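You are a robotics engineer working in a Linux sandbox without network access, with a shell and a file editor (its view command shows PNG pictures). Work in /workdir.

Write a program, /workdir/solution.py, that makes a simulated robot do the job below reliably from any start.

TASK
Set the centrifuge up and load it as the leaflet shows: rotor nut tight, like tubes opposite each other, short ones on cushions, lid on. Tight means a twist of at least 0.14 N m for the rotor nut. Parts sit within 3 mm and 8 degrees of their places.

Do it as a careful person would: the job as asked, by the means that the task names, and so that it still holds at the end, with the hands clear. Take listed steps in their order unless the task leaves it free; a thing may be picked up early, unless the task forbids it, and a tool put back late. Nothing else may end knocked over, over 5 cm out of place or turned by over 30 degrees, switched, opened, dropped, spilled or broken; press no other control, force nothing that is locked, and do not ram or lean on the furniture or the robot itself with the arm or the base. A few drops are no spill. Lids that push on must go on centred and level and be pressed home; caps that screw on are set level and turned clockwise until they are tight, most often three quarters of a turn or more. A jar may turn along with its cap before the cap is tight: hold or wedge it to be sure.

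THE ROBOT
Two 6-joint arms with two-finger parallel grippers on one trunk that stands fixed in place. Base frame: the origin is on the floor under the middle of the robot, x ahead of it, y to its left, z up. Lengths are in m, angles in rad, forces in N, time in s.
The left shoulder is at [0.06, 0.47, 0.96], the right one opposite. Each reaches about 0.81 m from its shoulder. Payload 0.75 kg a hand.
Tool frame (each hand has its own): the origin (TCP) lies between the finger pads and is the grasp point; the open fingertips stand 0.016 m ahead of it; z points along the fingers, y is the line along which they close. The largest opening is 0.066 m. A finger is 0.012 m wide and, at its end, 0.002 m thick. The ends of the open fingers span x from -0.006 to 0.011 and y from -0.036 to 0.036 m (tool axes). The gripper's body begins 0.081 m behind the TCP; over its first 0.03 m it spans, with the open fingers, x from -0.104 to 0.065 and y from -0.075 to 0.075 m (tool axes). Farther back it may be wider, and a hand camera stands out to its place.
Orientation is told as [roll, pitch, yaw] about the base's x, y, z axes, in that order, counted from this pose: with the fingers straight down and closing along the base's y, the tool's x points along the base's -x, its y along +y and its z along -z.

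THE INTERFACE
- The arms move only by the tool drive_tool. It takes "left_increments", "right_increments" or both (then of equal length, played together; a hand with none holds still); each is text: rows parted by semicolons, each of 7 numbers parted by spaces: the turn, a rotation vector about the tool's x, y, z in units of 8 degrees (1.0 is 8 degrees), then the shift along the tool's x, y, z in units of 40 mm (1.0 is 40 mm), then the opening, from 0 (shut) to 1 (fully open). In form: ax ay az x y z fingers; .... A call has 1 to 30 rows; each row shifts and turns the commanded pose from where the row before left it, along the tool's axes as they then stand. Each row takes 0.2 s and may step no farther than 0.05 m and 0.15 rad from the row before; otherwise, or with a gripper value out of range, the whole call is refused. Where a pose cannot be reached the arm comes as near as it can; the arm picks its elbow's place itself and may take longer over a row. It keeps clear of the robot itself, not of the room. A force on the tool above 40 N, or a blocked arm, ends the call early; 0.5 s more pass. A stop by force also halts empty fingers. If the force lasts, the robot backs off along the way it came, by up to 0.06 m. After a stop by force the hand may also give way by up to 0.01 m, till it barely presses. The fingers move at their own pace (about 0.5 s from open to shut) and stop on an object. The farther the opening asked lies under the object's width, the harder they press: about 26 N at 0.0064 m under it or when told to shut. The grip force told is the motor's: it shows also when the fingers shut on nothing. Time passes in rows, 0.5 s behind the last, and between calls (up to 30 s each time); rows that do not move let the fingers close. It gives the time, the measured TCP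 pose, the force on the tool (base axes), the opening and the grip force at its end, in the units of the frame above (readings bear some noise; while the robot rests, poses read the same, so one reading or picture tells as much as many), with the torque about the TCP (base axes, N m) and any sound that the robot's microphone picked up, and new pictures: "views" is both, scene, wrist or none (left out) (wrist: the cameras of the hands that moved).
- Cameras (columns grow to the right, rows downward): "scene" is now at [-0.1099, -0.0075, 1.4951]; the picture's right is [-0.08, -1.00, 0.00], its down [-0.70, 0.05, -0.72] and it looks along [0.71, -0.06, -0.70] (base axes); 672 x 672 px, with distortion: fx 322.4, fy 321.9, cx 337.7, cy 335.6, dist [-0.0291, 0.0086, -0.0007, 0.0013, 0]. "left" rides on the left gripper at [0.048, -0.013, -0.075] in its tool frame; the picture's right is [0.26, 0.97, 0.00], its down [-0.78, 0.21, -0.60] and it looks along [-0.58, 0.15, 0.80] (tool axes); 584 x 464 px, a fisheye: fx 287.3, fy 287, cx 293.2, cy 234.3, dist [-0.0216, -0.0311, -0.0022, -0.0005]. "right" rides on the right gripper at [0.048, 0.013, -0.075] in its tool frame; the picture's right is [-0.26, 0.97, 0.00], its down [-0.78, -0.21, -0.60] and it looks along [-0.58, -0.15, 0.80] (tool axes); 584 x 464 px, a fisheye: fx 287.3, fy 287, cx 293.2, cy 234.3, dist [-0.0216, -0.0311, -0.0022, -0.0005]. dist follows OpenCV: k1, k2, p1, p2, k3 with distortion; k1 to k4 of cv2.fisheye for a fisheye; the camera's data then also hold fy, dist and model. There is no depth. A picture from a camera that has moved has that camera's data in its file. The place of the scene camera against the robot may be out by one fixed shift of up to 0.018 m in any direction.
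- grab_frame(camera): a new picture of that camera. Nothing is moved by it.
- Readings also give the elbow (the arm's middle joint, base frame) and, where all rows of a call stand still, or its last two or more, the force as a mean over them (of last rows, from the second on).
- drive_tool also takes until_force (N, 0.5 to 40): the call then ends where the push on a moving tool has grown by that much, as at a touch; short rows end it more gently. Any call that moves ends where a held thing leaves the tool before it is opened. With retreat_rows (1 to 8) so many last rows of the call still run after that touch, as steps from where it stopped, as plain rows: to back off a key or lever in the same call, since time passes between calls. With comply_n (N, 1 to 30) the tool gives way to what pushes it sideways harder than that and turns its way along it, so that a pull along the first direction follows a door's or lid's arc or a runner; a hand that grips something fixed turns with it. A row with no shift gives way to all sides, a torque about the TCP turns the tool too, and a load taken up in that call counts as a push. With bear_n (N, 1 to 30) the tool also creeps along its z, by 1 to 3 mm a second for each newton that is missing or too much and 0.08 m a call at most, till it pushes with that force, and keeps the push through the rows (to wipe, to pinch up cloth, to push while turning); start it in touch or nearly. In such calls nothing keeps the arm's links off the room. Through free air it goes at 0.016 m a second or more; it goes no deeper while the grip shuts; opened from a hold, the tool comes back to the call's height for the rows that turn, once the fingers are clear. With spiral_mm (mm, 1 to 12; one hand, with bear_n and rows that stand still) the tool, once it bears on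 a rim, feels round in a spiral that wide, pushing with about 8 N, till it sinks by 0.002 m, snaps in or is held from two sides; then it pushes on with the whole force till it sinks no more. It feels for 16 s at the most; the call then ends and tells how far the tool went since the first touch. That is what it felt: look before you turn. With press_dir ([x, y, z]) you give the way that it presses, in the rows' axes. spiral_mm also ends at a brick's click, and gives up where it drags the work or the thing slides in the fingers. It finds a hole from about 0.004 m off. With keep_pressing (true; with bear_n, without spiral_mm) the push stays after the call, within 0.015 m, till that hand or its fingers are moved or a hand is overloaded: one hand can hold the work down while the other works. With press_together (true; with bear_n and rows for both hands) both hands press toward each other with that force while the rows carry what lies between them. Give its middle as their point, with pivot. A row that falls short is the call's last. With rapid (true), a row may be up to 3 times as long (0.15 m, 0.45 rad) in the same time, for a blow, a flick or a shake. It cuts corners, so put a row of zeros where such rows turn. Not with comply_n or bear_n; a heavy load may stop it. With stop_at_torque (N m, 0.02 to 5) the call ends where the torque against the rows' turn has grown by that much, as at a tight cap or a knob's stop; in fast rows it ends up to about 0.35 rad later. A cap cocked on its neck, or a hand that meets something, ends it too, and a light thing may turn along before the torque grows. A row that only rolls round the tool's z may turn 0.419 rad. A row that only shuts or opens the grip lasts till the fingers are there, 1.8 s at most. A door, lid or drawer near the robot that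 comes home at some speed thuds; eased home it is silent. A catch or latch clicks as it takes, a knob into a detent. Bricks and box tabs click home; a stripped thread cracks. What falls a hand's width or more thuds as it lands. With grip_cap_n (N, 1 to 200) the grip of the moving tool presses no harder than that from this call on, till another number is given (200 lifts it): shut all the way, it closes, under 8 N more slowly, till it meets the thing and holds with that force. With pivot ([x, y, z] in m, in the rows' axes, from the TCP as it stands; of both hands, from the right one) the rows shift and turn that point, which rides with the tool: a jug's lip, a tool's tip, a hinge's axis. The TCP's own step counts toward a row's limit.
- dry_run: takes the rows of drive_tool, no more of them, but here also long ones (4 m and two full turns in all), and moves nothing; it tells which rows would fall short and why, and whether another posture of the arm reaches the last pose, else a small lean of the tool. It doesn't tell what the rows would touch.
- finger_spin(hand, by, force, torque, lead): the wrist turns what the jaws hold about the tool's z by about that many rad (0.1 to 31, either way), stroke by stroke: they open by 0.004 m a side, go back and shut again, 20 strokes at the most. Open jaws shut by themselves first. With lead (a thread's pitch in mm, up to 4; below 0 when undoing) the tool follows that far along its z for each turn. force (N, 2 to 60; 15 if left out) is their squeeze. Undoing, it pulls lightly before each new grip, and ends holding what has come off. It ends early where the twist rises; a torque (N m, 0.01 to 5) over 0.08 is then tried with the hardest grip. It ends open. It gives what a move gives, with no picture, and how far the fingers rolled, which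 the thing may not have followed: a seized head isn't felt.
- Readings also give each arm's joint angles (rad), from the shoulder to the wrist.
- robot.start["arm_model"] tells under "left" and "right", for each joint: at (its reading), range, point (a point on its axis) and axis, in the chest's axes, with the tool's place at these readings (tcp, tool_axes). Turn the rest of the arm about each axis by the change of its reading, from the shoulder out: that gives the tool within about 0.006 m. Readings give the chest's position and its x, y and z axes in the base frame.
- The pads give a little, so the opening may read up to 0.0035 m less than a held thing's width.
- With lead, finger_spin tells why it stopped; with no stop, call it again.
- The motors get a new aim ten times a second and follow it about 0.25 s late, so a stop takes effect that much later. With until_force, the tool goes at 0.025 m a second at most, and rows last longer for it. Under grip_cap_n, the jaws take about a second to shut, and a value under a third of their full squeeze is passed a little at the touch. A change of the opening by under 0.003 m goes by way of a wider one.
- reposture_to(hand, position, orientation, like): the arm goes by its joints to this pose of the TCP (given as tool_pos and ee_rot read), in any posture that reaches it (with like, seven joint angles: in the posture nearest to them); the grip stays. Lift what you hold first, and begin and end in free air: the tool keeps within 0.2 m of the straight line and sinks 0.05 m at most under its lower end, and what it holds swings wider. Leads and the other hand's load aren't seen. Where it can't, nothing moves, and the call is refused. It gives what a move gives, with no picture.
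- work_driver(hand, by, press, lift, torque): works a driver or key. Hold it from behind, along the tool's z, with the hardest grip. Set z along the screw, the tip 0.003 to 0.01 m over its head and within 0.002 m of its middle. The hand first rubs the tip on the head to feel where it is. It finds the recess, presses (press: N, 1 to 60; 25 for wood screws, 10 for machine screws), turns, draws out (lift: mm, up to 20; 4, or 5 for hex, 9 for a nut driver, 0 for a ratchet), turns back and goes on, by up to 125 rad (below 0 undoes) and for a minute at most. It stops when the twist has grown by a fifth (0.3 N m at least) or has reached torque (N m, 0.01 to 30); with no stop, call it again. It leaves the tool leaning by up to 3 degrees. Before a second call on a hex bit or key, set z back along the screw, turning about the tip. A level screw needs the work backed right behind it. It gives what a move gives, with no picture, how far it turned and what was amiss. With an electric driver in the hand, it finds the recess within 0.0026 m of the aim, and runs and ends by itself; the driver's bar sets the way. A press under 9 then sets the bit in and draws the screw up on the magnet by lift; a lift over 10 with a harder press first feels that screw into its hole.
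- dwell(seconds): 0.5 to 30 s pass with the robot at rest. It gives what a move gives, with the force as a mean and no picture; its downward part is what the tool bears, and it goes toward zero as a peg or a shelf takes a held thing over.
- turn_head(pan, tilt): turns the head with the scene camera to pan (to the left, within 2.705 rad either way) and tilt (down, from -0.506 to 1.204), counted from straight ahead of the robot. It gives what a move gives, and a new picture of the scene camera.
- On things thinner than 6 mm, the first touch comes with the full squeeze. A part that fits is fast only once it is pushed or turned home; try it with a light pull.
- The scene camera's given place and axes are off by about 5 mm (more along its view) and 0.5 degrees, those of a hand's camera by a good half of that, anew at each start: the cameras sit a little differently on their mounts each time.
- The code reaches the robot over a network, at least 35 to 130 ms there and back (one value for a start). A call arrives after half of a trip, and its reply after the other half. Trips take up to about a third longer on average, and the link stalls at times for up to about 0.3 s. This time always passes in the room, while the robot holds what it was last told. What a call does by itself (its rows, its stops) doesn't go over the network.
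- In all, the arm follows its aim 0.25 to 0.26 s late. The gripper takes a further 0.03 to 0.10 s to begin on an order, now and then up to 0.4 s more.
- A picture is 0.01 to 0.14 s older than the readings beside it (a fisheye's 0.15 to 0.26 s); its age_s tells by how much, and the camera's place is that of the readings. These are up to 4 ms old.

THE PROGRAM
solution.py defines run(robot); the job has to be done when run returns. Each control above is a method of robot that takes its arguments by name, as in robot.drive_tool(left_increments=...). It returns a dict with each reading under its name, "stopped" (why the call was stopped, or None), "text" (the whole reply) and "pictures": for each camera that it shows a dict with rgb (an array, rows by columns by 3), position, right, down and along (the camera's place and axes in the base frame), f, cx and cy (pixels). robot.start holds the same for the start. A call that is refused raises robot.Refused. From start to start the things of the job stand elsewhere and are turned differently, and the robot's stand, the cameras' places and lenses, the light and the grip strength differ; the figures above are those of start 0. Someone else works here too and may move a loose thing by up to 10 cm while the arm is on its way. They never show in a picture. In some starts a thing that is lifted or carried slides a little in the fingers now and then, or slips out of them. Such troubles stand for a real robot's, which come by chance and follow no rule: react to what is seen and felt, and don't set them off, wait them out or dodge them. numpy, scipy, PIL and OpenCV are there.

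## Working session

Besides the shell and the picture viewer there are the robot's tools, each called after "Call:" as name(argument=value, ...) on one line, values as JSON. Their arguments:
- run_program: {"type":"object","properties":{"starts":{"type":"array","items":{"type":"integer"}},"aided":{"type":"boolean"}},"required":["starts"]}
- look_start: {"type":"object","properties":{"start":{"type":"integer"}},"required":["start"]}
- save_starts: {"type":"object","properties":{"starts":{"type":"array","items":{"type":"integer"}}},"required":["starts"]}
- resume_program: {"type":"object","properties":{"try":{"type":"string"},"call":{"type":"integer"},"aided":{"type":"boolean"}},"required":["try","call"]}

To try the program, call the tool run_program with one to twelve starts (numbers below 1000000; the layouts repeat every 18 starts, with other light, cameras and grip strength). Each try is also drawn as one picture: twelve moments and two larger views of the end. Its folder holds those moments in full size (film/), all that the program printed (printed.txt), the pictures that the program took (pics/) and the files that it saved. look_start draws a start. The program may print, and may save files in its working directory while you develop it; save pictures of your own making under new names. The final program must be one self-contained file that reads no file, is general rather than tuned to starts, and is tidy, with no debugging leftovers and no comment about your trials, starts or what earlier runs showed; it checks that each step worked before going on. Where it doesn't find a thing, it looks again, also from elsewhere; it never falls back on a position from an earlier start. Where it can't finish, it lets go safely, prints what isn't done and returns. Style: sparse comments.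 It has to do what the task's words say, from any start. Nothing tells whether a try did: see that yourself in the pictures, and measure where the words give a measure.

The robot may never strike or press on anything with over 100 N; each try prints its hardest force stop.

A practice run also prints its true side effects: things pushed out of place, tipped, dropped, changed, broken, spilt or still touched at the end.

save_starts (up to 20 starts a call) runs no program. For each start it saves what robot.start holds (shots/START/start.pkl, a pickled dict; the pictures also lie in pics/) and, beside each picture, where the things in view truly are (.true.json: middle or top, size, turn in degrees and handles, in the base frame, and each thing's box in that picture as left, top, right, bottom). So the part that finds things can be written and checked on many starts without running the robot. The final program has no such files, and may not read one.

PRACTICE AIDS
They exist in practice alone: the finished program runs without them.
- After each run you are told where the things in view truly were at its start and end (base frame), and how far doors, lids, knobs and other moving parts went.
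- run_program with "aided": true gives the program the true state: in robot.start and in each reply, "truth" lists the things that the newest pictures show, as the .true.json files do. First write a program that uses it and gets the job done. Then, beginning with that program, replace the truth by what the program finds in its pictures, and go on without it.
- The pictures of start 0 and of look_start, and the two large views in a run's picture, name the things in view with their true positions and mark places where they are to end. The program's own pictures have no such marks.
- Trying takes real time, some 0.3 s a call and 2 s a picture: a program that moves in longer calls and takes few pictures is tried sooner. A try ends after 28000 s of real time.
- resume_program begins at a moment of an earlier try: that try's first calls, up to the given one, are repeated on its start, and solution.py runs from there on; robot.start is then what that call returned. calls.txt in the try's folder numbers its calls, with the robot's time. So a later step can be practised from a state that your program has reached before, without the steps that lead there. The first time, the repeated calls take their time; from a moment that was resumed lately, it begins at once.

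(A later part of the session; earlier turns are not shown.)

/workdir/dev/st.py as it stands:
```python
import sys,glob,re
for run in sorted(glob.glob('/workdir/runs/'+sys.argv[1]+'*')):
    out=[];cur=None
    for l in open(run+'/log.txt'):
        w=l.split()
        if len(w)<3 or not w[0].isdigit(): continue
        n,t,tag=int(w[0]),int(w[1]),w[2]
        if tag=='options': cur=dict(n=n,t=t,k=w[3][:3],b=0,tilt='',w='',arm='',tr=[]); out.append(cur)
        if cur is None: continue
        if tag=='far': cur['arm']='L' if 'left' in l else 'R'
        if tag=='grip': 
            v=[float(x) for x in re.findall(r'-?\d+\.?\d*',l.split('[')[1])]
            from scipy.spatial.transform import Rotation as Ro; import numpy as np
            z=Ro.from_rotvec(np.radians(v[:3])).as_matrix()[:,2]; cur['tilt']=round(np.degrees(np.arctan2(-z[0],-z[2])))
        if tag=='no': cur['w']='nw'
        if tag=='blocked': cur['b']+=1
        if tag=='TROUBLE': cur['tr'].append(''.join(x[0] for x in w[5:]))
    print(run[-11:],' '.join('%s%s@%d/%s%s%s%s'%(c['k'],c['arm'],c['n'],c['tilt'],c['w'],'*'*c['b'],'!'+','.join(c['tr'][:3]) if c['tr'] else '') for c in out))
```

```bash
cd /workdir; cat src/p9_job.py; cat dev/dbg.py dev/rec.py lg.sh
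```

```text
# ---------------------------------------------------------------- getting at parts that are shut in

class Mover(Handler):
    def slide(self, by):
        """Shifts the empty centrifuge over the table with the shut fingers of both hands in its bowl."""
        bench, way, starts = self.bench, unit(by), []
        spindle, reach = pos(bench.machine.T), norm(by) + 0.009
        turn, tilt, roll = np.array(list(itertools.product(TURNS, np.arange(5, 60, 5) * DEG, TURNS))).T
        for arm in self.arms:
            side, P = np.cross(way, UP) * np.sign(way[0]) * MIRROR[arm.side], hand_points(arm.side, 0)
            T = move(spindle + (LEDGE - 0.024) * UP + 0.03 * way + 0.05 * side) @ aim(turn, tilt) @ rz(roll) @ move(-PAD)
            across = ((carry(T, P) - spindle) @ side).min(1)
            extra = (strain(arm.joints(move((reach + 0.035) * way) @ T)) + 20 * (axis(T) @ way - 0.2) ** 2 + tilt
                     + 300 * np.maximum(0.03 - across, 0))
            cost = self.planner.cost(arm, [T], 0, extra=extra)
            T, free = T[cost.argmin()], np.arange(0, 0.06, MM)[:, None] * way
            touch = move(free[np.argmax(bench.gap(carry(move(free) @ T, P)).min(1) < 0)]) @ T
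            note('slide', arm.side, round(cost.min(), 1), six(T), arm.joints(T).round(2))  #D
            if cost.min() > 3 * EASY:
                raise Trouble('the %s hand cannot shift the centrifuge' % arm.side)
            arm.fix, self.watcher = np.eye(4), None
            self.travel(arm, arm.joints(move(0.09 * UP) @ T), 0)
            starts.append((arm, T, touch))
        for arm, T, touch in starts:
            arm.glide(T, touch)

        def gone():
            return np.mean([(pos(arm.pose()) - pos(touch)) @ way for arm, _, touch in starts])

        def push(arm, touch, ahead):
            above = arm.pose()[2, 3] - touch[2, 3]
            rise = np.clip(0.5 * MM * (arm.force[2] - 5), -above, 2 * MM)
            note('   push', round(gone() / MM), round(above / MM), arm.force)  #D
            return arm.nudge(move(ahead * way + (above + rise) * UP) @ touch, 0.6)

        for _ in range(50):
            ahead = min(gone() + 0.008, reach + 0.002)
            if gone() > reach or any(push(arm, touch, ahead) for arm, _, touch in starts):
                break
        shift = gone() * way
        for arm, T, _ in starts:
            arm.slacken()
        for arm, T, _ in starts:
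            arm.glide(move(shift) @ T, move(shift + 0.09 * UP) @ T)
        self.relocate(self.nearest(spindle), move(shift - 0.007 * way) @ bench.machine.T)

    def make_room(self):
        """Draws the centrifuge forward off parts that are shut in behind it, and leaves it near its place."""
        machine, (shut_in, shift) = self.bench.machine, self.planner.room_needed(self.arms)
        origin, aims = pos(machine.T), iter((0.018, 0.026, 0.033))

        def to_go():
            x, y, _ = origin + shift - pos(machine.T)
            return np.array([x, np.clip(y, 1.5 * x, -1.5 * x), 0])

        try:
            with contextlib.suppress(Trouble):
                self.persist(lambda: self.slide(to_go()), lambda: to_go()[0] > -0.008, 3)
            if norm(shift) > 0.04:
                self.clear_away(shut_in)
        finally:
            self.persist(lambda: self.slide(origin - [next(aims), 0, 0] - pos(machine.T)), lambda: norm(pos(machine.T) - origin) < 0.041, 3)

    def take_tray(self, arm, i, hold):
        """Grips a tray by one of its cups."""
        trays, arm.fix, self.watcher = self.bench.trays, np.eye(4), None
        self.travel(arm, arm.joints(standoff(trays[i] @ hold)), HOLDER.opening)
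        for rise, reach in ((0.04, 0.016), (0.025, 0)):
            self.spot_tray(arm.look(), i, reach)
            arm.glide(move(rise * UP) @ trays[i] @ hold)
        arm.settle(trays[i] @ hold, spread(1.5, 1))
        arm.jaws(0)
        note('  cup grip %.1f' % (arm.opening / MM), six(inv(arm.pose() @ move(PAD)) @ trays[i] @ hold @ move(PAD)), six(hold), arm.q)  #D
        if abs(arm.opening - 2 * HOLDER.grip_radius) > 6 * MM:
            raise Trouble('the fingers missed the cup')

    def leave_tray(self, arm, i, hold):
        arm.slacken()
        T = arm.pose() @ inv(hold)
        note('  leave', six(T), arm.force, '%.1f' % (arm.opening / MM))  #D
        self.bench.trays[i] = level(T)
        arm.jaws(HOLDER.opening)
        self.lift(arm, 0.03 * UP)
        for view in self.look_at(arm, pos(self.bench.trays[i] @ HOLDERS).mean(0), 0.25):
            self.spot_tray(view, i, 0.024)

    def drag(self, arm, i, goal):
        """Drags a tray till its cups are near their places in a pose."""
        def step():
            hold = self.planner.dragging(arm, i, goal)
            self.take_tray(arm, i, hold)
            arm.glide(goal @ hold, speed=0.25)
            arm.settle(goal @ hold, spread(2, 3))
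            self.leave_tray(arm, i, hold)

        self.persist(step, lambda: norm((pos(goal @ HOLDERS) - pos(self.bench.trays[i] @ HOLDERS))[:, :2].mean(0)) < 0.015, 4)

    def square_up(self, arm, i, goal, outward):
        """A tray swings round the cup that it is dragged by: pushes its other end back into line."""
        trays, corner = self.bench.trays, np.array([-0.1, outward * TRAY_HALF[1], 0])

        def step():
            arm.fix, self.watcher = np.eye(4), None
            hold = move(corner + [0, outward * 2 * MM, 4 * MM]) @ aim(0, 0) @ move(0, 0, -FINGER[0, 0])
            beside = move(0, outward * 0.01, 0) @ hold
            self.travel(arm, arm.joints(standoff(trays[i] @ beside)), 0)
            self.spot_tray(arm.look(), i, 0.008)
            T = trays[i] @ beside
            arm.glide(move(0.02 * UP) @ T)
            arm.settle(T, spread(3, 1.5))
            arm.glide(move((pos(goal @ hold) - pos(T)) * [1, 1, 0]) @ T, speed=0.25)
            note('  pushed', six(inv(goal @ hold) @ arm.pose()), arm.force)  #D
            trays[i] = goal
            self.lift(arm, outward * 0.005 * goal[:3, 1] + 0.02 * UP)
            for view in self.look_at(arm, pos(goal), 0.28):
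                self.spot_tray(view, i, 0.032)

        self.persist(step, lambda: (carry(inv(goal) @ trays[i], corner) - corner)[1] * outward < 0.025, 2)

    def tip(self, arm, i, outward):
        """Rolls a tray over its outer edge, shakes it, and rolls it back."""
        cost, hold = self.planner.tipping(arm, i, self.bench.trays[i], outward)
        note('tip', round(cost, 1))  #D
        if cost > HOPELESS:
            raise Trouble('the tray cannot be tipped')
        self.take_tray(arm, i, hold)
        path = arm.joints(tipped(self.bench.trays[i], outward, TIPPING) @ hold)
        for k in range(0, 15, 3):  #D
            arm.follow(path[k:k + 3], 0.5); note('  tipping', k, six(inv(arm.pose(path[k + 2])) @ arm.pose()), arm.force, arm.torque, '%.1f' % (arm.opening / MM)); self.overview(); arm.look(); note(dev_truth('cushion'))  #D
        if not arm.follow(path[-1:], 0.5):  #R if not arm.follow(path, 0.5):
            arm.send([arm.order + path[-2] - path[-1], arm.order] * 4 + [arm.order] * 3)
        self.overview(); arm.look(); note(dev_truth('cushion'))  #D
        arm.follow(path[norm(path - arm.q).argmin()::-1], 0.5)
        self.leave_tray(arm, i, hold)

    def tip_out(self, cushion):
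        """The fingers do not fit into a cup: draws its tray aside, tips the cushion out and puts the tray back."""
        bench, i, planner = self.bench, cushion.tray, self.planner
        home = level(bench.trays[i])
        arm, outward = self.nearest(pos(home)), np.sign(home[1, 1] * (home[1, 3] - bench.machine.T[1, 3]))
        places = home @ move(0, outward * np.array([0.03, 0.06, 0.09, 0.12]), 0)
        costs = [planner.tipping(arm, i, T, outward)[0] + 60 * norm(pos(T) - pos(home)) for T in places]
        note('tip out', np.round(costs, 1))  #D
        if min(costs) > HOPELESS:
            raise Missing('the cushion is out of reach in a cup')
        aside = places[np.argmin(costs)]

        def swept(points, radius=0.03):
            x, y, _ = carry(inv(home), points).T
            return (abs(x) < TRAY_HALF[0] + 0.03 + radius) & (y * outward > -TRAY_HALF[1] - radius)

        planner.barred, usual = swept, planner.barred
        try:
            self.clear_away([p for p in bench.parts if not p.seated and p.tray is None and swept(p.middle(), p.kind.radius)], True)
            cushion.T = aside @ move(0, outward * 0.22, 0) @ move(pos(HOLDERS).mean(0))
            bench.forget(cushion)
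            self.drag(arm, i, aside)
            self.tip(arm, i, outward)
        finally:
            planner.barred = usual
            self.drag(arm, i, home)
            self.square_up(arm, i, home, outward)
        snapshot(self)  #D


# ---------------------------------------------------------------- the job

class Job(Mover):
    def __init__(self, robot):
        super().__init__(robot)
        self.rotor, self.sleeves = None, []
        self.steps = [('finding the things', self.survey), ('making room', self.make_room), ('damper ring', self.fit_ring),
                      ('rotor', self.fit_rotor), ('rotor nut', self.fit_nut), ('sleeves', self.fit_sleeves),
                      ('cushions', self.fit_cushions), ('tubes', self.fit_tubes), ('lid', self.fit_lid)]

    def fill(self, *seats):
        """Brings a part to each seat, easiest first."""
        def step():
            empty = [seat for seat in seats if not seat.part]
            for kind in (k for k in KINDS if any(seat.kind is k for seat in empty)):
                self.hunt(kind)
            arm, part, place = self.planner.next_move(self.arms, empty)
            if part.tray is None:
                self.bring(arm, part, place)
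            else:
                self.tip_out(part)

        self.persist(step, lambda: all(seat.part for seat in seats), 3 * len(seats) + 7)
        return [seat.part for seat in seats]

    def tighten(self, nut, rotor):
        """Runs the nut down the stud, stroke by stroke, till it takes well over the twist that is asked for."""
        spindle = pos(self.bench.machine.T)
        arm, grip_point = self.nearest(spindle), move(PAD)
        x, y, _ = spindle - SHOULDER[arm.side]
        width, height = 2 * NUT.grip_radius, rotor.T[2, 3] + HUB_TOP + 0.0125

        def pads(angle, rise=0.0):
            return move(*spindle[:2], height + rise) @ aim(np.arctan2(y, x) + angle, 25 * DEG)

        def swing(angles, speed, rise=0.0):
            arm.follow(arm.joints(pads(angles, rise) @ inv(grip_point)), speed)

        def resistance():
            return -(arm.torque @ axis(arm.pose())) / np.cos(25 * DEG)

        def state(tag):  #D
            T = inv(pads(0)) @ arm.pose() @ grip_point  #D
            note(tag, ((pos(arm.pose() @ grip_point) - pos(pads(0))) / MM).round(1), '%.1f' % (wrap(heading(arm.pose()) - heading(pads(0))) / DEG), arm.force, arm.torque, '%.2f' % resistance(), '%.1f' % (arm.opening / MM))  #D

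        arc = np.arange(70, -71, -10) * DEG
        arc = arc[self.planner.cost(arm, [pads(arc) @ inv(grip_point)], width + GAPE, [nut]) < EASY - 2]
        note('arc', arm.side, (arc / DEG).round())  #D
        self.watch(arm.twin, arm.joints(pads(arc) @ inv(grip_point)))
        self.travel(arm, arm.joints(pads(arc[len(arc) // 2], 0.06) @ inv(grip_point)), width + GAPE)
        arm.glide(pads(arc[len(arc) // 2], 0.03) @ inv(grip_point))
        self.sight(arm)
        arm.glide(pads(arc[0], 0.03) @ inv(grip_point))
        free = []
        for _ in range(60):
            arm.settle(pads(arc[0]) @ inv(grip_point), spread(4, 1.5))
            arm.jaws(width - 0.0047)
            state('gripped')  #D
            if arm.opening < width - 0.004:
                raise Trouble('the fingers missed the rotor nut')
            swing(arc[1:], 1.5)
            state('turned')  #D
            free.append(resistance())
            drift = norm((pos(arm.pose() @ grip_point) - spindle)[:2])
            arm.jaws(width + GAPE)
            if free[-1] > np.median(free) + 0.12 or drift > 3.5 * MM or len(free) % 10 == 0:
                middle = len(arc) // 3
                swing(arc[:middle - 1 if middle else None:-1][1:], 2, 0.004)
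                arm.settle(pads(arc[middle]) @ inv(grip_point), spread(4, 1))
                arm.jaws(0)
                for angle in arc[middle] - np.arange(1, 9) * 3 * DEG:
                    swing(np.array([angle]), 1)
                    state('proof')  #D
                    if resistance() > min(np.median(free), 0.1) + 0.22:
                        arm.slacken()
                        arm.jaws(width + GAPE)
                        self.lift(arm, 0.025 * UP)
                        return arm
                arm.jaws(width + GAPE)
                swing(arc[middle + 2::-1], 2, 0.004)
            else:
                swing(arc[-2::-1], 2, 0.004)
        raise Trouble('the rotor nut did not get tight')

    def fasten(self, nut, rotor):
        views = self.sight(self.tighten(nut, rotor))
        home = rotor.T @ move(0, 0, HUB_TOP)
        T, matched = fit(views, NUT.outline, search(views, NUT.outline, home, grid(0, 0, 0, 0, 0, steps(0.01, MM))), spread(1, 1))
        for v in views: show('nut', v, NUT.outline, T)  #D
        note('nut %.2f' % matched, six(inv(home) @ T))  #D
        nut.T = home @ move(0, 0, pos(inv(home) @ T)[2])
        snapshot(self)  #D

    def press(self, lid):
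        """Presses the lid home by its knob."""
        knob = carry(lid.T, [0, 0, LID.length])
        arm = self.nearest(knob)
        x, y, _ = knob - SHOULDER[arm.side]
        T = move(knob) @ aim(np.arctan2(y, x), 20 * DEG) @ move(-0.0037, 0, -0.016)
        self.travel(arm, arm.joints(move(0, 0, 0.04) @ T), 0)
        self.sight(arm)
        arm.glide(move(0, 0, 0.01) @ T)
        arm.settle(move(0, 0, 0.002) @ T, spread(3, 1.5))
        arm.bear(-UP, 12)
        note('pressed', six(inv(T) @ arm.pose()), arm.force)  #D
        self.lift(arm, 0.03 * UP)
        return arm

    def fit_ring(self):
        self.fill(Seat(RING, self.bench.machine, move(0, 0, BASE_TOP), (STUD_TOP - BASE_TOP, SHAFT_TOP - BASE_TOP), 0.002, 0.02))

    def fit_rotor(self):
        rims = STUD_TOP - ROTOR_FOOT, SHAFT_TOP - ROTOR_FOOT
        self.rotor, = self.fill(Seat(ROTOR, self.bench.machine, move(0, 0, ROTOR_FOOT) @ rz(ROTOR_TURN), rims, 0.002, 0.025))

    def fit_nut(self):
        rotor = self.rotor
        nut, = self.fill(Seat(NUT, rotor, move(0, 0, HUB_TOP + 0.0072), (0.009,), -0.003, 0.0045))
        self.persist(lambda: self.fasten(nut, rotor), lambda: pos(inv(rotor.T) @ nut.T)[2] < HUB_TOP + 0.003, 3)

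    def fit_sleeves(self):
        holes = rz(np.arange(6) * 60 * DEG) @ MOUTH @ move(0, 0, -0.058)
        self.sleeves = self.fill(*(Seat(SLEEVE, self.rotor, hole, (0.058,), 0.008, 0.03, 0.058) for hole in holes))

    def fit_cushions(self):
        """Cushions go into two opposite sleeves, which from then on count as the first and the fourth."""
        seats = [Seat(CUSHION, sleeve, move(0, 0, 0.002), (0.064,), 0.055, 0.059, 0.064) for sleeve in self.sleeves]
        self.persist(lambda: self.hunt(CUSHION), lambda: not self.bench.lacks(CUSHION), 3)
        k = self.planner.easiest_pair(self.arms, seats)
        self.fill(*seats[k::3])
        self.sleeves = self.sleeves[k:] + self.sleeves[:k]

    def fit_tubes(self):
        self.fill(*(Seat(kind, sleeve, move(0, 0, 0.085 - kind.length), (kind.length - 0.019,), 0.008, kind.length - 0.044, kind.length - 0.019)
                    for kind, sleeve in zip(TUBES * 2, self.sleeves)))

    def fit_lid(self):
        seat = Seat(LID, self.bench.machine, move(0, 0, DECK - 0.008), (0.008,), -0.003, 0.005)

        def step():
            lid, = self.fill(seat)
            seat.part, lid.seated = None, False
            self.inspect(self.press(lid), seat, lid)
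            seat.part, lid.seated = lid, True

        self.persist(step, lambda: seat.part, 3)

    def work(self):
        while self.steps:
            self.steps[0][1]()
            self.steps.pop(0)
            snapshot(self)  #D

    def finish(self):
        """Puts down whatever is still held and takes the hands away."""
        def away():
            return [arm for arm in self.arms if abs(arm.q - self.home(arm)).max() > 0.2]

        if self.bench.machine.T is not None:
            self.persist(lambda: self.park(away()[0]), lambda: not away(), 5)


def run(robot):
    robot = Recorder(robot)  #D
    job = restore(robot) or Job(robot)  #R job = Job(robot)
    for stage in (job.work, job.finish):
        try:
            stage()
        except Done: break  #D
        except Exception as trouble:
            print('Stopped:', trouble)
            note('STOPPED', __import__('traceback').format_exc())  #D
    print('Not done: ' + ', '.join(name for name, _ in job.steps) if job.steps else 'The centrifuge is set up and loaded.')
    finish(robot)  #D
import pickle, json, glob, os, sys, time
np.set_printoptions(linewidth=200, suppress=True, precision=2)
def draw(view, Es=(), c=None, h=None, sc=2, gain=1.0, blind=False, text='', flip=True):
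    im=np.clip(255*(view.rgb[...,::-1]/255.)**(1/gain),0,255).astype(np.uint8)
    if blind: im[view.blind>0]=im[view.blind>0]//2+np.array([0,40,0],np.uint8)
    if c is None: x0=y0=0; W,H=view.size
    else: x0,y0,W,H=c[0]-h,c[1]-h,2*h,2*h
    M=np.array([[sc,0,-x0*sc+(sc-1)/2],[0,sc,-y0*sc+(sc-1)/2]],float)
    im=cv2.warpAffine(im,M,(int(W*sc),int(H*sc)),flags=cv2.INTER_CUBIC)
    for i,E in enumerate(Es):
        for q in view.project(np.atleast_2d(E)[:,:3]):
            if np.all(abs(q)<3000): cv2.circle(im,tuple((M@[q[0],q[1],1]*16).astype(int)),14,[(0,255,0),(0,255,255),(255,255,0),(255,0,255)][i%4],-1,cv2.LINE_AA,4)
    if flip and view.fisheye: im=im[::-1,::-1].copy()
    if text: cv2.putText(im,text,(4,16),0,0.5,(0,255,255),1)
    return im
def tile(ims,cols,out='/workdir/v/a.png'):
    ims=list(ims); H=max(i.shape[0] for i in ims); W=max(i.shape[1] for i in ims)
    ims=[cv2.copyMakeBorder(i,0,H-i.shape[0],0,W-i.shape[1],0) for i in ims]
    while len(ims)%cols: ims.append(np.zeros_like(ims[0]))
    cv2.imwrite(out,np.vstack([np.hstack(ims[i:i+cols]) for i in range(0,len(ims),cols)]))
def six(T): v=untwist(T); return np.r_[v[:3]/DEG,v[3:]/MM].round(1)
def truth(s): return json.load(open(f'/workdir/shots/{s}/pics/000_scene.true.json'))['things']
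def true_machine(s):
    c=[t for t in truth(s) if t['name']=='centrifuge'][0]
    return move(*c['centre'][:2],TABLE)@rz(np.radians(c['yaw']+90))@move(0.025,0,0)
NAMES={'damper ring':'RING','rotor':'ROTOR','tube sleeve':'SLEEVE','tube cushion':'CUSHION','short green-capped tube':'GREEN_TUBE','purple-capped tube':'PURPLE_TUBE','yellow-capped tube':'YELLOW_TUBE'}
def true_parts(things):
    out=[]
    for t in things:
        k=globals().get(NAMES.get(t['name'],'LID' if 'lid' in t['name'] else 'NUT' if 'nut' in t['name'] else '-'))
        if k: out.append((k,move(*t['centre'][:2],t['foot_top_z'][0])@rz(np.radians(t['yaw'])),t))
    return out
def all_true(lists):
    out=[]
    for things in lists:
        for k,T,t in true_parts(things or []):
            if not any(k is k2 and norm(pos(T)-pos(T2))<0.004 for k2,T2,_ in out): out.append((k,T,t))
    return out

LIMIT = 4200
class Recorder:
    """Passes calls on to the robot and keeps the replies."""
    def __init__(s, robot):
        s.robot, s.Refused, s.start, s.n, s.t0 = robot, robot.Refused, robot.start, 0, time.time()
        s.f = open('calls.pkl', 'wb'); s.keep('start', {}, robot.start); s.truth = robot.start.get('truth'); s.pics = 0; s.busy = 0
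    def keep(s, name, kw, r):
        r = {k: v for k, v in r.items() if k not in SHOULDER and k != 'scene'}
        if r.get('pictures'): r['pictures'] = {c: {**p, 'rgb': cv2.imencode('.png', p['rgb'])[1]} for c, p in r['pictures'].items()}
        pickle.dump((name, kw, r), s.f); s.f.flush()
    def __getattr__(s, name):
        def call(**kw):
            if time.time() - s.t0 > LIMIT: raise Done('time')
            t = time.time(); r = getattr(s.robot, name)(**kw); s.busy += time.time() - t; s.n += 1; s.keep(name, kw, r)
            if r.get('pictures'): s.truth = r.get('truth'); s.pics += 1
            return r
        return call
def records(folder):
    out = []
    with open(folder + '/calls.pkl', 'rb') as f:
        while True:
            try: out.append(pickle.load(f))
            except EOFError: return out
def unpack(r):
    r = dict(r)
    if r.get('pictures'): r['pictures'] = {c: {**p, 'rgb': cv2.imdecode(p['rgb'], 1)} for c, p in r['pictures'].items()}
    return r
class Done(BaseException): pass
class Replayer:
    def __init__(s, folder, n=0):
        s.log = records(folder); s.n = n; s.start = unpack(s.log[n][2]); s.Refused = KeyError; s.truth = s.start.get('truth'); s.t0 = time.time(); s.pics = 0; s.busy = 0
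    def __getattr__(s, name):
        def call(**kw):
            s.n += 1
            if s.n >= len(s.log) or s.log[s.n][0] != name: raise Done((s.n, name))
            r = unpack(s.log[s.n][2])
            if r.get('pictures'): s.truth = r.get('truth')
            return r
        return call
LOG={'t0':time.time(),'robot':None,'shows':[],'f':None,'n':0}
def note(*a):
    r=LOG['robot']
    if LOG['f'] is None: LOG['f']=open('log.txt','w') if r is not None and not isinstance(r,Replayer) else sys.stdout
    print('%3d %4d'%(r.n if r else 0,time.time()-LOG['t0']),*a,file=LOG['f'],flush=True)
def show(tag,view,shape,T):
    r=LOG['robot']; E=view.outline(shape,T)
    if not len(E): return
    uv=view.project(E[:,:3]); c=(uv.min(0)+uv.max(0))/2; h=int(max(45,np.ptp(uv,axis=0).max()/2+15))
    os.makedirs('show',exist_ok=True); LOG['n']+=1
    cv2.imwrite('show/%04d_%03d_%s.jpg'%(r.n,LOG['n'],tag),draw(view,[E],c=c.astype(int),h=h,sc=190/h,text='%d %s'%(r.n,tag),gain=1.3))
class _P(pickle.Pickler):
    def persistent_id(s,o):
        if isinstance(o,Kind): return o.name
        if type(o).__name__=='method': return 'method'
        if type(o).__name__=='function' and o.__name__ in ('<lambda>','swept'): return 'barred'
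        if isinstance(o,(Recorder,Replayer)): return 'robot'
        if isinstance(o,type) and o.__name__ in ('Job','Arm','Bench','Planner','Part','Seat','Stopover','Bed'): return 'class '+o.__name__
def snapshot(job):
    r=LOG['robot']; os.makedirs('snap',exist_ok=True)
    with open('snap/%04d.pkl'%r.n,'wb') as f: _P(f).dump(job)
    note('snapshot',round(time.time()-LOG['t0']))
def thaw(path,robot):
    class U(pickle.Unpickler):
        def persistent_load(s,i): return robot if i=='robot' else None if i in ('method','barred') else globals()[i[6:]] if i.startswith('class ') else [k for k in KINDS if k.name==i][0]
    job=U(open(path,'rb')).load(); job.planner.__dict__.setdefault('failed',[]); job.planner.barred=lambda P:np.zeros(len(P),bool)
    for p in job.bench.parts+job.bench.__dict__.get('missed',[]): p.__dict__.setdefault('tray',None)
    steps=[('finding the things','survey'),('making room','make_room'),('damper ring','fit_ring'),('rotor','fit_rotor'),('rotor nut','fit_nut'),('sleeves','fit_sleeves'),('cushions','fit_cushions'),('tubes','fit_tubes'),('lid','fit_lid')]
    if 'steps' in job.__dict__: steps=steps[len(steps)-len(job.steps):]
    else: steps=steps[1+('room' in job.__dict__.get('seats',{})):]; job.rotor,job.sleeves=None,[]
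    job.steps=[(n,getattr(job,m)) for n,m in steps]
    def fill(*seats):
        for s in seats: s.part=s.part or next((p for p in job.bench.all(s.kind,True) if norm(s.offset(p))<0.012),None)
        return Job.fill(job,*seats)
    def pair(arms,seats):
        done=[k for k,s in enumerate(seats) for p in job.bench.all(CUSHION,True) if norm(s.offset(p))<0.012]
        return done[0]%3 if done else Planner.easiest_pair(job.planner,arms,seats)
    fill.__name__=pair.__name__='<lambda>'; job.fill,job.planner.easiest_pair=fill,pair
    return job
def dev_truth(name): return [(t['centre'],t['tilt']) for t in LOG['robot'].truth or [] if name in t['name']]
def restore(robot):
    LOG['robot']=robot; LOG['t0']=time.time()
    if robot.start['clock']<1: return None
    path=open('/workdir/dev/resume.txt').read().strip(); robot.n=int(os.path.basename(path)[:-4])
    job=thaw(path,robot); job.arms[0].twin,job.arms[1].twin=job.arms[::-1]; job.__dict__.setdefault('watcher',None); job.bench.__dict__.setdefault('missed',[])
    for a in job.arms:
        if a.side+'_tool_pos' in robot.start: a.read(robot.start)
        a.__dict__.setdefault('bias',np.zeros(6)); a.reposture(a.q)
    return job
def finish(robot):
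    note('end: %d calls %d pics, %.0f s, %.0f s waiting'%(robot.n,robot.pics,time.time()-LOG['t0'],robot.busy))
#!/bin/bash
d=${1:-$(ls -d /workdir/runs/[0-9]* | tail -1 | xargs basename)}; grep -v '^\(left\|right\|chest\|head\)' /workdir/runs/$d/log.txt | cut -c1-${W:-200}
```

```bash
cd /workdir; python3 dev/st.py 034; ./lg.sh 034_start88 | grep -n 'TEXT\|TROUBLE\|slide\|room\|relocate' | cut -c1-330
```

```text
34_start107 cleR@93/55!sootf cleL@109/45 damL@168/5 rotL@205/5 rotL@238/5 sleL@376/25 sleL@418/30 sleL@450/15 sleL@480/10 sleL@519/10 sleR@556/90*****!wngi sleR@709/70* cusL@768/10 cusL@796/10 greL@823/30 yelR@853/15 greR@885/15 purR@913/40 purR@945/35 yelR@976/55 lidR@1006/30
034_start74 cleL@92/50 damL@156/15 rotL@193/5 rotL@228/5 sleL@373/20* sleL@447/20 sleL@478/15 sleL@510/30 sleL@541/10 sleL@575/25 cusL@605/10 cusL@631/10 yelR@662/15 purR@695/35 purR@728/35 greR@760/25 yelR@791/55 greR@823/50 lidR@852/30
034_start77 damL@84/20 rotL@121/25 rotL@157/25 sleL@295/15 sleL@326/15 sleL@358/35 sleL@389/35 sleL@426/45 sleR@457/50 cusL@490/10 cusL@518/55 yelR@546/20 yelR@579/25 greR@612/20 purR@642/15 purR@673/40 greR@704/40 lidR@732/10
034_start81 cleR@92/25 cleR@112/45 damR@208/-5* rotL@275/40 rotR@312/10 sleR@480/25 sleR@517/30 sleL@559/50* sleL@615/50 sleL@652/65 sleL@686/65 cusL@716/60 cusL@745/55 yelR@779/20 purR@812/20 purR@842/20 yelR@873/20 greR@903/30 greR@933/25 lidR@965/-5
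034_start82 damL@56/20 rotL@93/30 rotL@127/25 sleL@272/15 sleL@305/35 sleL@339/20 sleL@370/35 sleL@401/50 sleR@434/45 cusL@465/55 cusL@496/10!inwiw cusL@504/70 cusL@527/10 yelR@561/20 yelR@592/25 greR@625/15 purR@654/15 greR@685/30 purR@714/40 lidR@745/10
034_start84 damL@83/20 rotL@119/25 rotL@152/30 sleL@291/15 sleL@322/20 sleL@354/35 sleL@387/40 sleL@419/50 sleL@457/45 cusL@491/10 cusL@519/15 cusR@541/10 greR@574/20 greR@603/20 purR@632/20 yelR@663/15 purR@695/30 yelR@725/35 lidR@755/10
034_start86 damL@57/20 rotL@95/25 rotL@129/25 sleL@269/20 sleL@301/35 sleL@334/35 sleL@364/10 sleR@396/35 sleL@432/45 cusL@472/10 cusL@500/75 purR@528/20 yelR@560/10 purR@590/35 greR@621/35 yelR@652/45 greR@683/45 lidR@713/15*
034_start87 cleR@99/40 damR@161/15 rotL@199/25 rotL@235/20!ninwiw rotL@243/25 sleL@387/15 sleL@423/15 sleL@457/35 sleL@489/30 sleL@522/45 sleL@555/50 cusL@587/20 cusL@615/20 purR@642/20 yelR@673/20 purR@706/25 greR@736/15 yelR@765/35 greR@796/40 lidR@825/15
034_start88 cleR@129/50 cleL@152/35 cleL@174/40 damL@243/20 rotL@281/25 rotL@314/-40 sleL@459/15 sleL@490/20 sleL@521/35 sleL@556/30 sleL@589/45 sleL@621/50 cusL@657/20 cusL@688/20 yelR@715/20 purR@747/20 purR@778/20 greR@809/15 yelR@838/30 greR@869/30 lidR@900/10
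034_start98 damL@58/20 rotL@94/25 rotL@129/25 sleL@271/15 sleL@301/20 sleL@333/30 sleL@366/40 sleL@398/45 sleL@434/50 cusL@466/10 cusL@493/!inwiw cusR@499/!inwiw cusR@504/65!inwiw cusL@624/55 yelR@654/25 purR@686/10 greR@718/15 yelR@749/30 greR@780/35 purR@809/45 lidR@839/15
33: 58  263 room ['damp', 'gree'] 67 0,0:140.9 -20,0:107.9 -38,0:74.9 -55,0:31.5 -67,0:18.2 -20,-28:41.9 -38,-28:25.8 -55,-28:16.3 -67,-28:13.6 -> [-67.33 -28.     0.  ] 2
34: 58  264 slide left 3.7 [130.5 -75.3  10.4 395.   14.6 819.1] [0.79 0.76 1.33 0.56 0.89 2.43]
35: 59  280 slide right 2.8 [-123.1  -94.5    4.5  436.2  -93.1  820. ] [0.64 0.84 1.13 0.45 1.27 2.29]
63: 89  334 TEXT left stopped (left hand): the arm was blocked (hand on something outside); the commanded pose is now the measured one ['stops so far: 1', 'stopped (left hand): the arm was blocked (hand 
64: 98  357 relocate 1.0 [  0.3  -0.3  -0.  -41.6 -13.1  -0. ]
65: 98  358 slide left 2.4 [159.  -42.6  20.5 344.6  -8.3 820.1] [ 1.04  0.67  1.44 -0.04  0.71 -2.73]
66:100  372 slide right 2.0 [-113.1 -113.1   -0.   402.6 -106.2  820.3] [0.69 0.71 1.36 0.38 1.13 2.06]
85:129  447 relocate 1.0 [  0.1  -0.2  -2.1 -23.7 -18.8  -0.3]
143:193  627 slide left 2.0 [-167.9   45.   -46.6  365.7    1.1  818.6] [ 1.14  0.7   1.44 -0.64  0.76 -2.23]
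144:194  634 slide right 2.6 [ -97.5 -127.   -46.6  429.3  -94.5  818. ] [0.67 0.57 1.75 0.86 0.47 1.24]
161:213  669 TEXT right stopped (right hand): the force on the tool passed its limit at 40 N (the readings are from after the stop); the commanded pose is now the measured one ['stops so far: 2, the harde
162:223  693 relocate 1.0 [ 0.3 -0.2  4.7 28.4 11.9 -0.5]
163:223  694 slide left 1.9 [-166.8    0.   -43.2  365.8   -1.6  818.6] [ 1.18  0.87  1.12 -0.62  1.17 -1.83]
164:225  705 slide right 4.6 [ -59.  -142.4  -38.6  468.1  -53.5  818. ] [0.62 0.86 1.17 0.69 1.   1.03]
171:234  726 TEXT right stopped (right hand): the force on the tool passed its limit at 40 N (the readings are from after the stop); the commanded pose is now the measured one ['stops so far: 3, the harde
172:243  748 relocate 1.0 [ 0.1 -0.1  2.1  8.1  6.7 -0.5]
953:939 2674 TEXT right None ['stops so far: 3, the hardest at 40 N'] [-2.4 -2.  12.8]
```

```bash
cd /workdir; ./lg.sh 034_start107 | grep -n 'TEXT\|TROUBLE\|blocked\|coax' | cut -c1-260; ls runs/034_start107; cat runs/034_start107/printed.txt
```

```text
72:107  372 TROUBLE the sleeve slipped out of the fingers
356:399 1191    coax sle 0 V1 -3.5 [ 0.1 -0.1 -0.1] [1. 0.] [ 4.5 -8.3  2.4]
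358:401 1195    coax sle 1 V1 -3.5 [-4.3 -1.1 -0. ] [-0.8  0.7] [ 4.5 -9.2 11. ]
360:403 1200    coax sle 2 V1 -3.5 [-1.7 -0.6 -0.4] [ 0.1 -1.2] [ 3.8 -7.4  0.3]
362:405 1204    coax sle 3 V1 -3.5 [-1.3  0.2 -0.5] [0.8 1. ] [ 2.2 -6.1  7.7]
364:407 1207    coax sle 4 V1 -3.5 [-2.  -0.2 -5.1] [-1.4 -0.2] [ 3.8 -6.1 -1.3]
475:505 1422    coax sle 0 V1 -3.7 [-0.8 -2.9 -0.2] [1. 0.] [-3.  -2.9 11.1]
477:507 1430    coax sle 1 V1 -3.7 [-0.9 -0.3 -0.3] [-0.8  0.7] [-1.2 -0.2  6.1]
479:509 1440    coax sle 2 V1 -3.7 [-0.9 -1.3 -4.4] [ 0.1 -1.2] [ 0.2 -1.7  2.3]
518:544 1542    coax sle 0 V1 -4.2 [ 5.4  0.4 -0.1] [1. 0.] [-8.4 11.2  6.9]
520:546 1551    coax sle 1 V1 -4.2 [ 0.7 -0.8 -3.2] [-0.8  0.7] [-3.9  3.2  0.9]
558:580 1663    coax sle 0 V1 -1.9 [ 0.8 -0.9  0. ] [1.5 0. ] [2.7 5.3 2.2]
560:582 1673    coax sle 1 V1 -1.9 [-1.2  0.6  0.5] [-1.2  1.1] [ 3.1  6.7 -1.5]
562:584 1679    coax sle 2 V1 -1.9 [ 0.2 -0.2 -0. ] [ 0.2 -1.8] [1.5 3.4 2.8]
568:587 1689 blocked 0
585:603 1732    coax sle 0 V1 -1.9 [1.  1.  2.5] [1.5 0. ] [2.  3.1 5.2]
587:605 1744    coax sle 1 V1 -1.9 [-2.9 -0.7  2.2] [-1.2  1.1] [2.7 7.7 3. ]
589:607 1750    coax sle 2 V1 -1.9 [-0.5 -0.7  1.8] [ 0.2 -1.8] [3.6 5.8 7.9]
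595:610 1759 blocked 1
611:624 1797    coax sle 0 V1 -2.3 [1.5 0.9 2.2] [1.5 0. ] [2.1 4.  4.1]
613:626 1807    coax sle 1 V1 -2.3 [-2.3  0.5  1.5] [-1.2  1.1] [3.1 5.9 3.9]
615:628 1814    coax sle 2 V1 -2.3 [ 0.5 -0.6  1.6] [ 0.2 -1.8] [2.2 4.3 5.7]
621:631 1823 blocked 2
638:646 1863    coax sle 0 V1 -2.8 [ 1.4 -0.   0.7] [1.5 0. ] [-0.1  3.3  1.6]
640:648 1875    coax sle 1 V1 -2.8 [-1.8  1.   2.3] [-1.2  1.1] [1.8 5.3 3.7]
642:650 1882    coax sle 2 V1 -2.8 [-0.1 -1.   2.1] [ 0.2 -1.8] [1.9 4.6 3.8]
648:653 1889 blocked 3
664:667 1922    coax sle 0 V1 -3.3 [ 0.5 -1.  -0. ] [1. 0.] [2.6 4.7 3.3]
666:669 1931    coax sle 1 V1 -3.3 [-1.1 -0.   3.6] [-0.8  0.7] [1.7 4.6 3.7]
668:671 1941    coax sle 2 V1 -3.3 [ 0.6 -0.7  3. ] [ 0.1 -1.2] [0.4 3.5 4.5]
670:673 1953    coax sle 3 V1 -3.3 [0.5 0.4 2.9] [0.8 1. ] [2.6 5.6 5. ]
672:675 1961    coax sle 4 V1 -3.3 [-1.1  0.4  2.6] [-1.4 -0.2] [2.2 4.2 4.1]
674:677 1971    coax sle 5 V1 -3.3 [ 1.2 -1.6  2.6] [ 1.3 -0.8] [1.5 6.3 4.9]
680:680 1980 blocked 4
681:681 1984 TROUBLE the sleeve would not go in
713:737 2157    coax sle 0 V1 -2.7 [ 0.5 -0.4  0.4] [1.5 0. ] [6.9 8.5 0.1]
715:739 2169    coax sle 1 V1 -2.7 [-1.6  1.4  0.4] [-1.2  1.1] [4.8 6.1 0.6]
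717:741 2175    coax sle 2 V1 -2.7 [-2.1 -1.4  2.6] [ 0.2 -1.8] [6.4 7.5 6. ]
723:744 2184 blocked 0
1064:1027 2860    coax lid 0 V1 -1.7 [ 1.2  1.9 -0.6] [1.5 0. ] [-2.8 -2.8  5.1]
1066:1029 2868    coax lid 1 V1 -1.7 [-1.4  2.3 -1.3] [-1.2  1.1] [4.4 5.8 2.2]
1068:1031 2876    coax lid 2 V1 -1.7 [-1.3  0.  -0.3] [ 0.2 -1.8] [ 3.3  5.5 -1.5]
1088:1045 2923 TEXT left None [] [-1.9  2.  14.2]
calls.pkl
calls.txt
film
film.png
log.txt
pics
printed.txt
show
snap
solution.py
the sleeve slipped out of the fingers
the sleeve would not go in
The centrifuge is set up and loaded.
```

```bash
cd /workdir; ./lg.sh 034_start88 | sed -n '33,86p;143,175p' | cut -c1-170
```

```text
 58  263 room ['damp', 'gree'] 67 0,0:140.9 -20,0:107.9 -38,0:74.9 -55,0:31.5 -67,0:18.2 -20,-28:41.9 -38,-28:25.8 -55,-28:16.3 -67,-28:13.6 -> [-67.33 -28.     0.  ] 2
 58  264 slide left 3.7 [130.5 -75.3  10.4 395.   14.6 819.1] [0.79 0.76 1.33 0.56 0.89 2.43]
 59  280 slide right 2.8 [-123.1  -94.5    4.5  436.2  -93.1  820. ] [0.64 0.84 1.13 0.45 1.27 2.29]
 62  292    push -2 2 [ 7.  -3.7 -1.5]
 63  294    push -2 4 [7.9 5.2 0.2]
 64  295    push 0 3 [10.7 -5.1 -1.7]
 65  297    push 0 5 [8.  8.1 1.9]
 66  298    push 2 3 [14.5  0.1  9.6]
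 67  299    push 4 7 [7.5 8.4 1.3]
 68  301    push 4 7 [16.2 -5.3 -1. ]
 69  302    push 5 7 [6.8 7.9 9.4]
 70  304    push 7 8 [18.2  2.3 12.2]
 71  307    push 12 9 [7.1 7.5 1. ]
 72  308    push 12 12 [21.2 -5.7  0.7]
 73  310    push 12 9 [10.8 11.7  1.4]
 74  311    push 17 12 [20.  -1.6  1.8]
 75  313    push 17 10 [7.6 9.3 3.7]
 76  314    push 20 13 [22.4 -1.2  6.5]
 77  315    push 24 12 [5.7 8.3 5. ]
 78  317    push 29 12 [21.3  1.8  3.4]
 79  318    push 29 12 [ 7.  11.8  2.2]
 80  320    push 35 12 [23.4 -4.4 -0.9]
 81  321    push 35 13 [10.7 12.1  3.4]
 82  322    push 38 12 [21.2  4.1 14.7]
 83  324    push 41 14 [ 6.8 10.5  3.9]
 84  326    push 46 13 [19.8  3.3 -0.7]
 85  328    push 46 15 [11.8 14.3  2.8]
 86  329    push 50 14 [20.7  5.2  8.1]
 87  330    push 51 16 [12.2 14.3  5.3]
 88  332    push 57 15 [18.8  4.9  2.4]
 89  334 TEXT left stopped (left hand): the arm was blocked (hand on something outside); the commanded pose is now the measured one ['stops so far: 1', 'stopped (left han
 98  357 relocate 1.0 [  0.3  -0.3  -0.  -41.6 -13.1  -0. ]
 98  358 slide left 2.4 [159.  -42.6  20.5 344.6  -8.3 820.1] [ 1.04  0.67  1.44 -0.04  0.71 -2.73]
100  372 slide right 2.0 [-113.1 -113.1   -0.   402.6 -106.2  820.3] [0.69 0.71 1.36 0.38 1.13 2.06]
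103  385    push 0 1 [-1.   4.7  1.5]
104  386    push 0 0 [ 5.4  4.3 -2.1]
105  388    push 2 2 [ 7.4 -5.4 -1.3]
106  391    push 2 5 [ 6.2  7.6 -1. ]
107  392    push 3 2 [ 7.5  2.3 11.4]
108  394    push 5 7 [11.1 12.8  0.1]
109  395    push 7 8 [ 8.1  0.3 -0.2]
110  397    push 7 9 [10.9 12.6 -0.1]
111  399    push 9 9 [8.4 8.5 7.5]
112  400    push 11 12 [ 7.1 14.1  3.9]
113  403    push 15 13 [11.5  1.4 -1.7]
114  404    push 17 12 [12.6 14.3  2.3]
115  407    push 21 14 [10.1  6.   7.8]
116  409    push 23 12 [ 9.2 10.7  5.4]
117  410    push 30 16 [13.4  0.4  1. ]
118  412    push 31 12 [11.  13.4  2.8]
119  414    push 37 17 [13.2  6.  11.1]
120  418    push 39 12 [ 8.  12.   4.3]
129  447 relocate 1.0 [  0.1  -0.2  -2.1 -23.7 -18.8  -0.3]
129  449 options clear [(np.float64(13.6), 'l', 'damper ring', [0.466, 0.46, 0.74]), (np.float64(2.7), 'r', 'green tube', [0.526, -0.52, 0.74])]
193  627 slide left 2.0 [-167.9   45.   -46.6  365.7    1.1  818.6] [ 1.14  0.7   1.44 -0.64  0.76 -2.23]
194  634 slide right 2.6 [ -97.5 -127.   -46.6  429.3  -94.5  818. ] [0.67 0.57 1.75 0.86 0.47 1.24]
197  644    push 0 10 [ 1.1 -1.5 -0.3]
198  647    push 3 5 [-12.   -5.9   6.4]
199  649    push 6 4 [-1.6  4.1  1.4]
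200  651    push 7 6 [-14.1  -4.9   6. ]
201  652    push 10 4 [-0.5 -2.9  5.4]
202  653    push 10 7 [-25.7 -13.5  12.8]
203  654    push 14 6 [ 1.8 -5.6 -1.3]
204  656    push 15 8 [-28.2 -12.4  10.9]
205  657    push 19 6 [-4.  -2.3  5.3]
206  658    push 21 9 [-26.2 -10.2  10.6]
207  660    push 24 10 [  1.2 -11.2   0.1]
208  661    push 25 10 [-30.1 -10.3  11.5]
209  662    push 32 11 [-1.5 -6.3  6.4]
210  664    push 35 11 [-27.5  -5.7   8.6]
211  665    push 42 16 [-0.6 -9.9  2. ]
212  666    push 42 13 [-30.7  -6.9   8.9]
213  669 TEXT right stopped (right hand): the force on the tool passed its limit at 40 N (the readings are from after the stop); the commanded pose is now the measured on
223  693 relocate 1.0 [ 0.3 -0.2  4.7 28.4 11.9 -0.5]
223  694 slide left 1.9 [-166.8    0.   -43.2  365.8   -1.6  818.6] [ 1.18  0.87  1.12 -0.62  1.17 -1.83]
225  705 slide right 4.6 [ -59.  -142.4  -38.6  468.1  -53.5  818. ] [0.62 0.86 1.17 0.69 1.   1.03]
228  717    push 1 1 [ 2.5 -6.9 -1.2]
229  718    push 3 5 [-11.8  -9.5   5. ]
230  720    push 7 2 [ 2.9 -9.8 -0.2]
231  721    push 8 8 [-22.3 -16.8   8.7]
232  723    push 12 6 [ 2.7 -9.7  2. ]
233  724    push 14 9 [-24.3 -19.1   9.8]
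234  726 TEXT right stopped (right hand): the force on the tool passed its limit at 40 N (the readings are from after the stop); the commanded pose is now the measured on
243  748 relocate 1.0 [ 0.1 -0.1  2.1  8.1  6.7 -0.5]
243  748 snapshot 748
243  748 options damper ring [0.47 0.46 0.74] [(np.float64(0.6), 'l', 'damper ring', [0.414, -0.042, 0.782])]
245  755 far damper ring left 1.00 0.99 74 [ -0.2   0.2   0.  467.  457.7 740. ] [-0.2 -2.   0. ]
```

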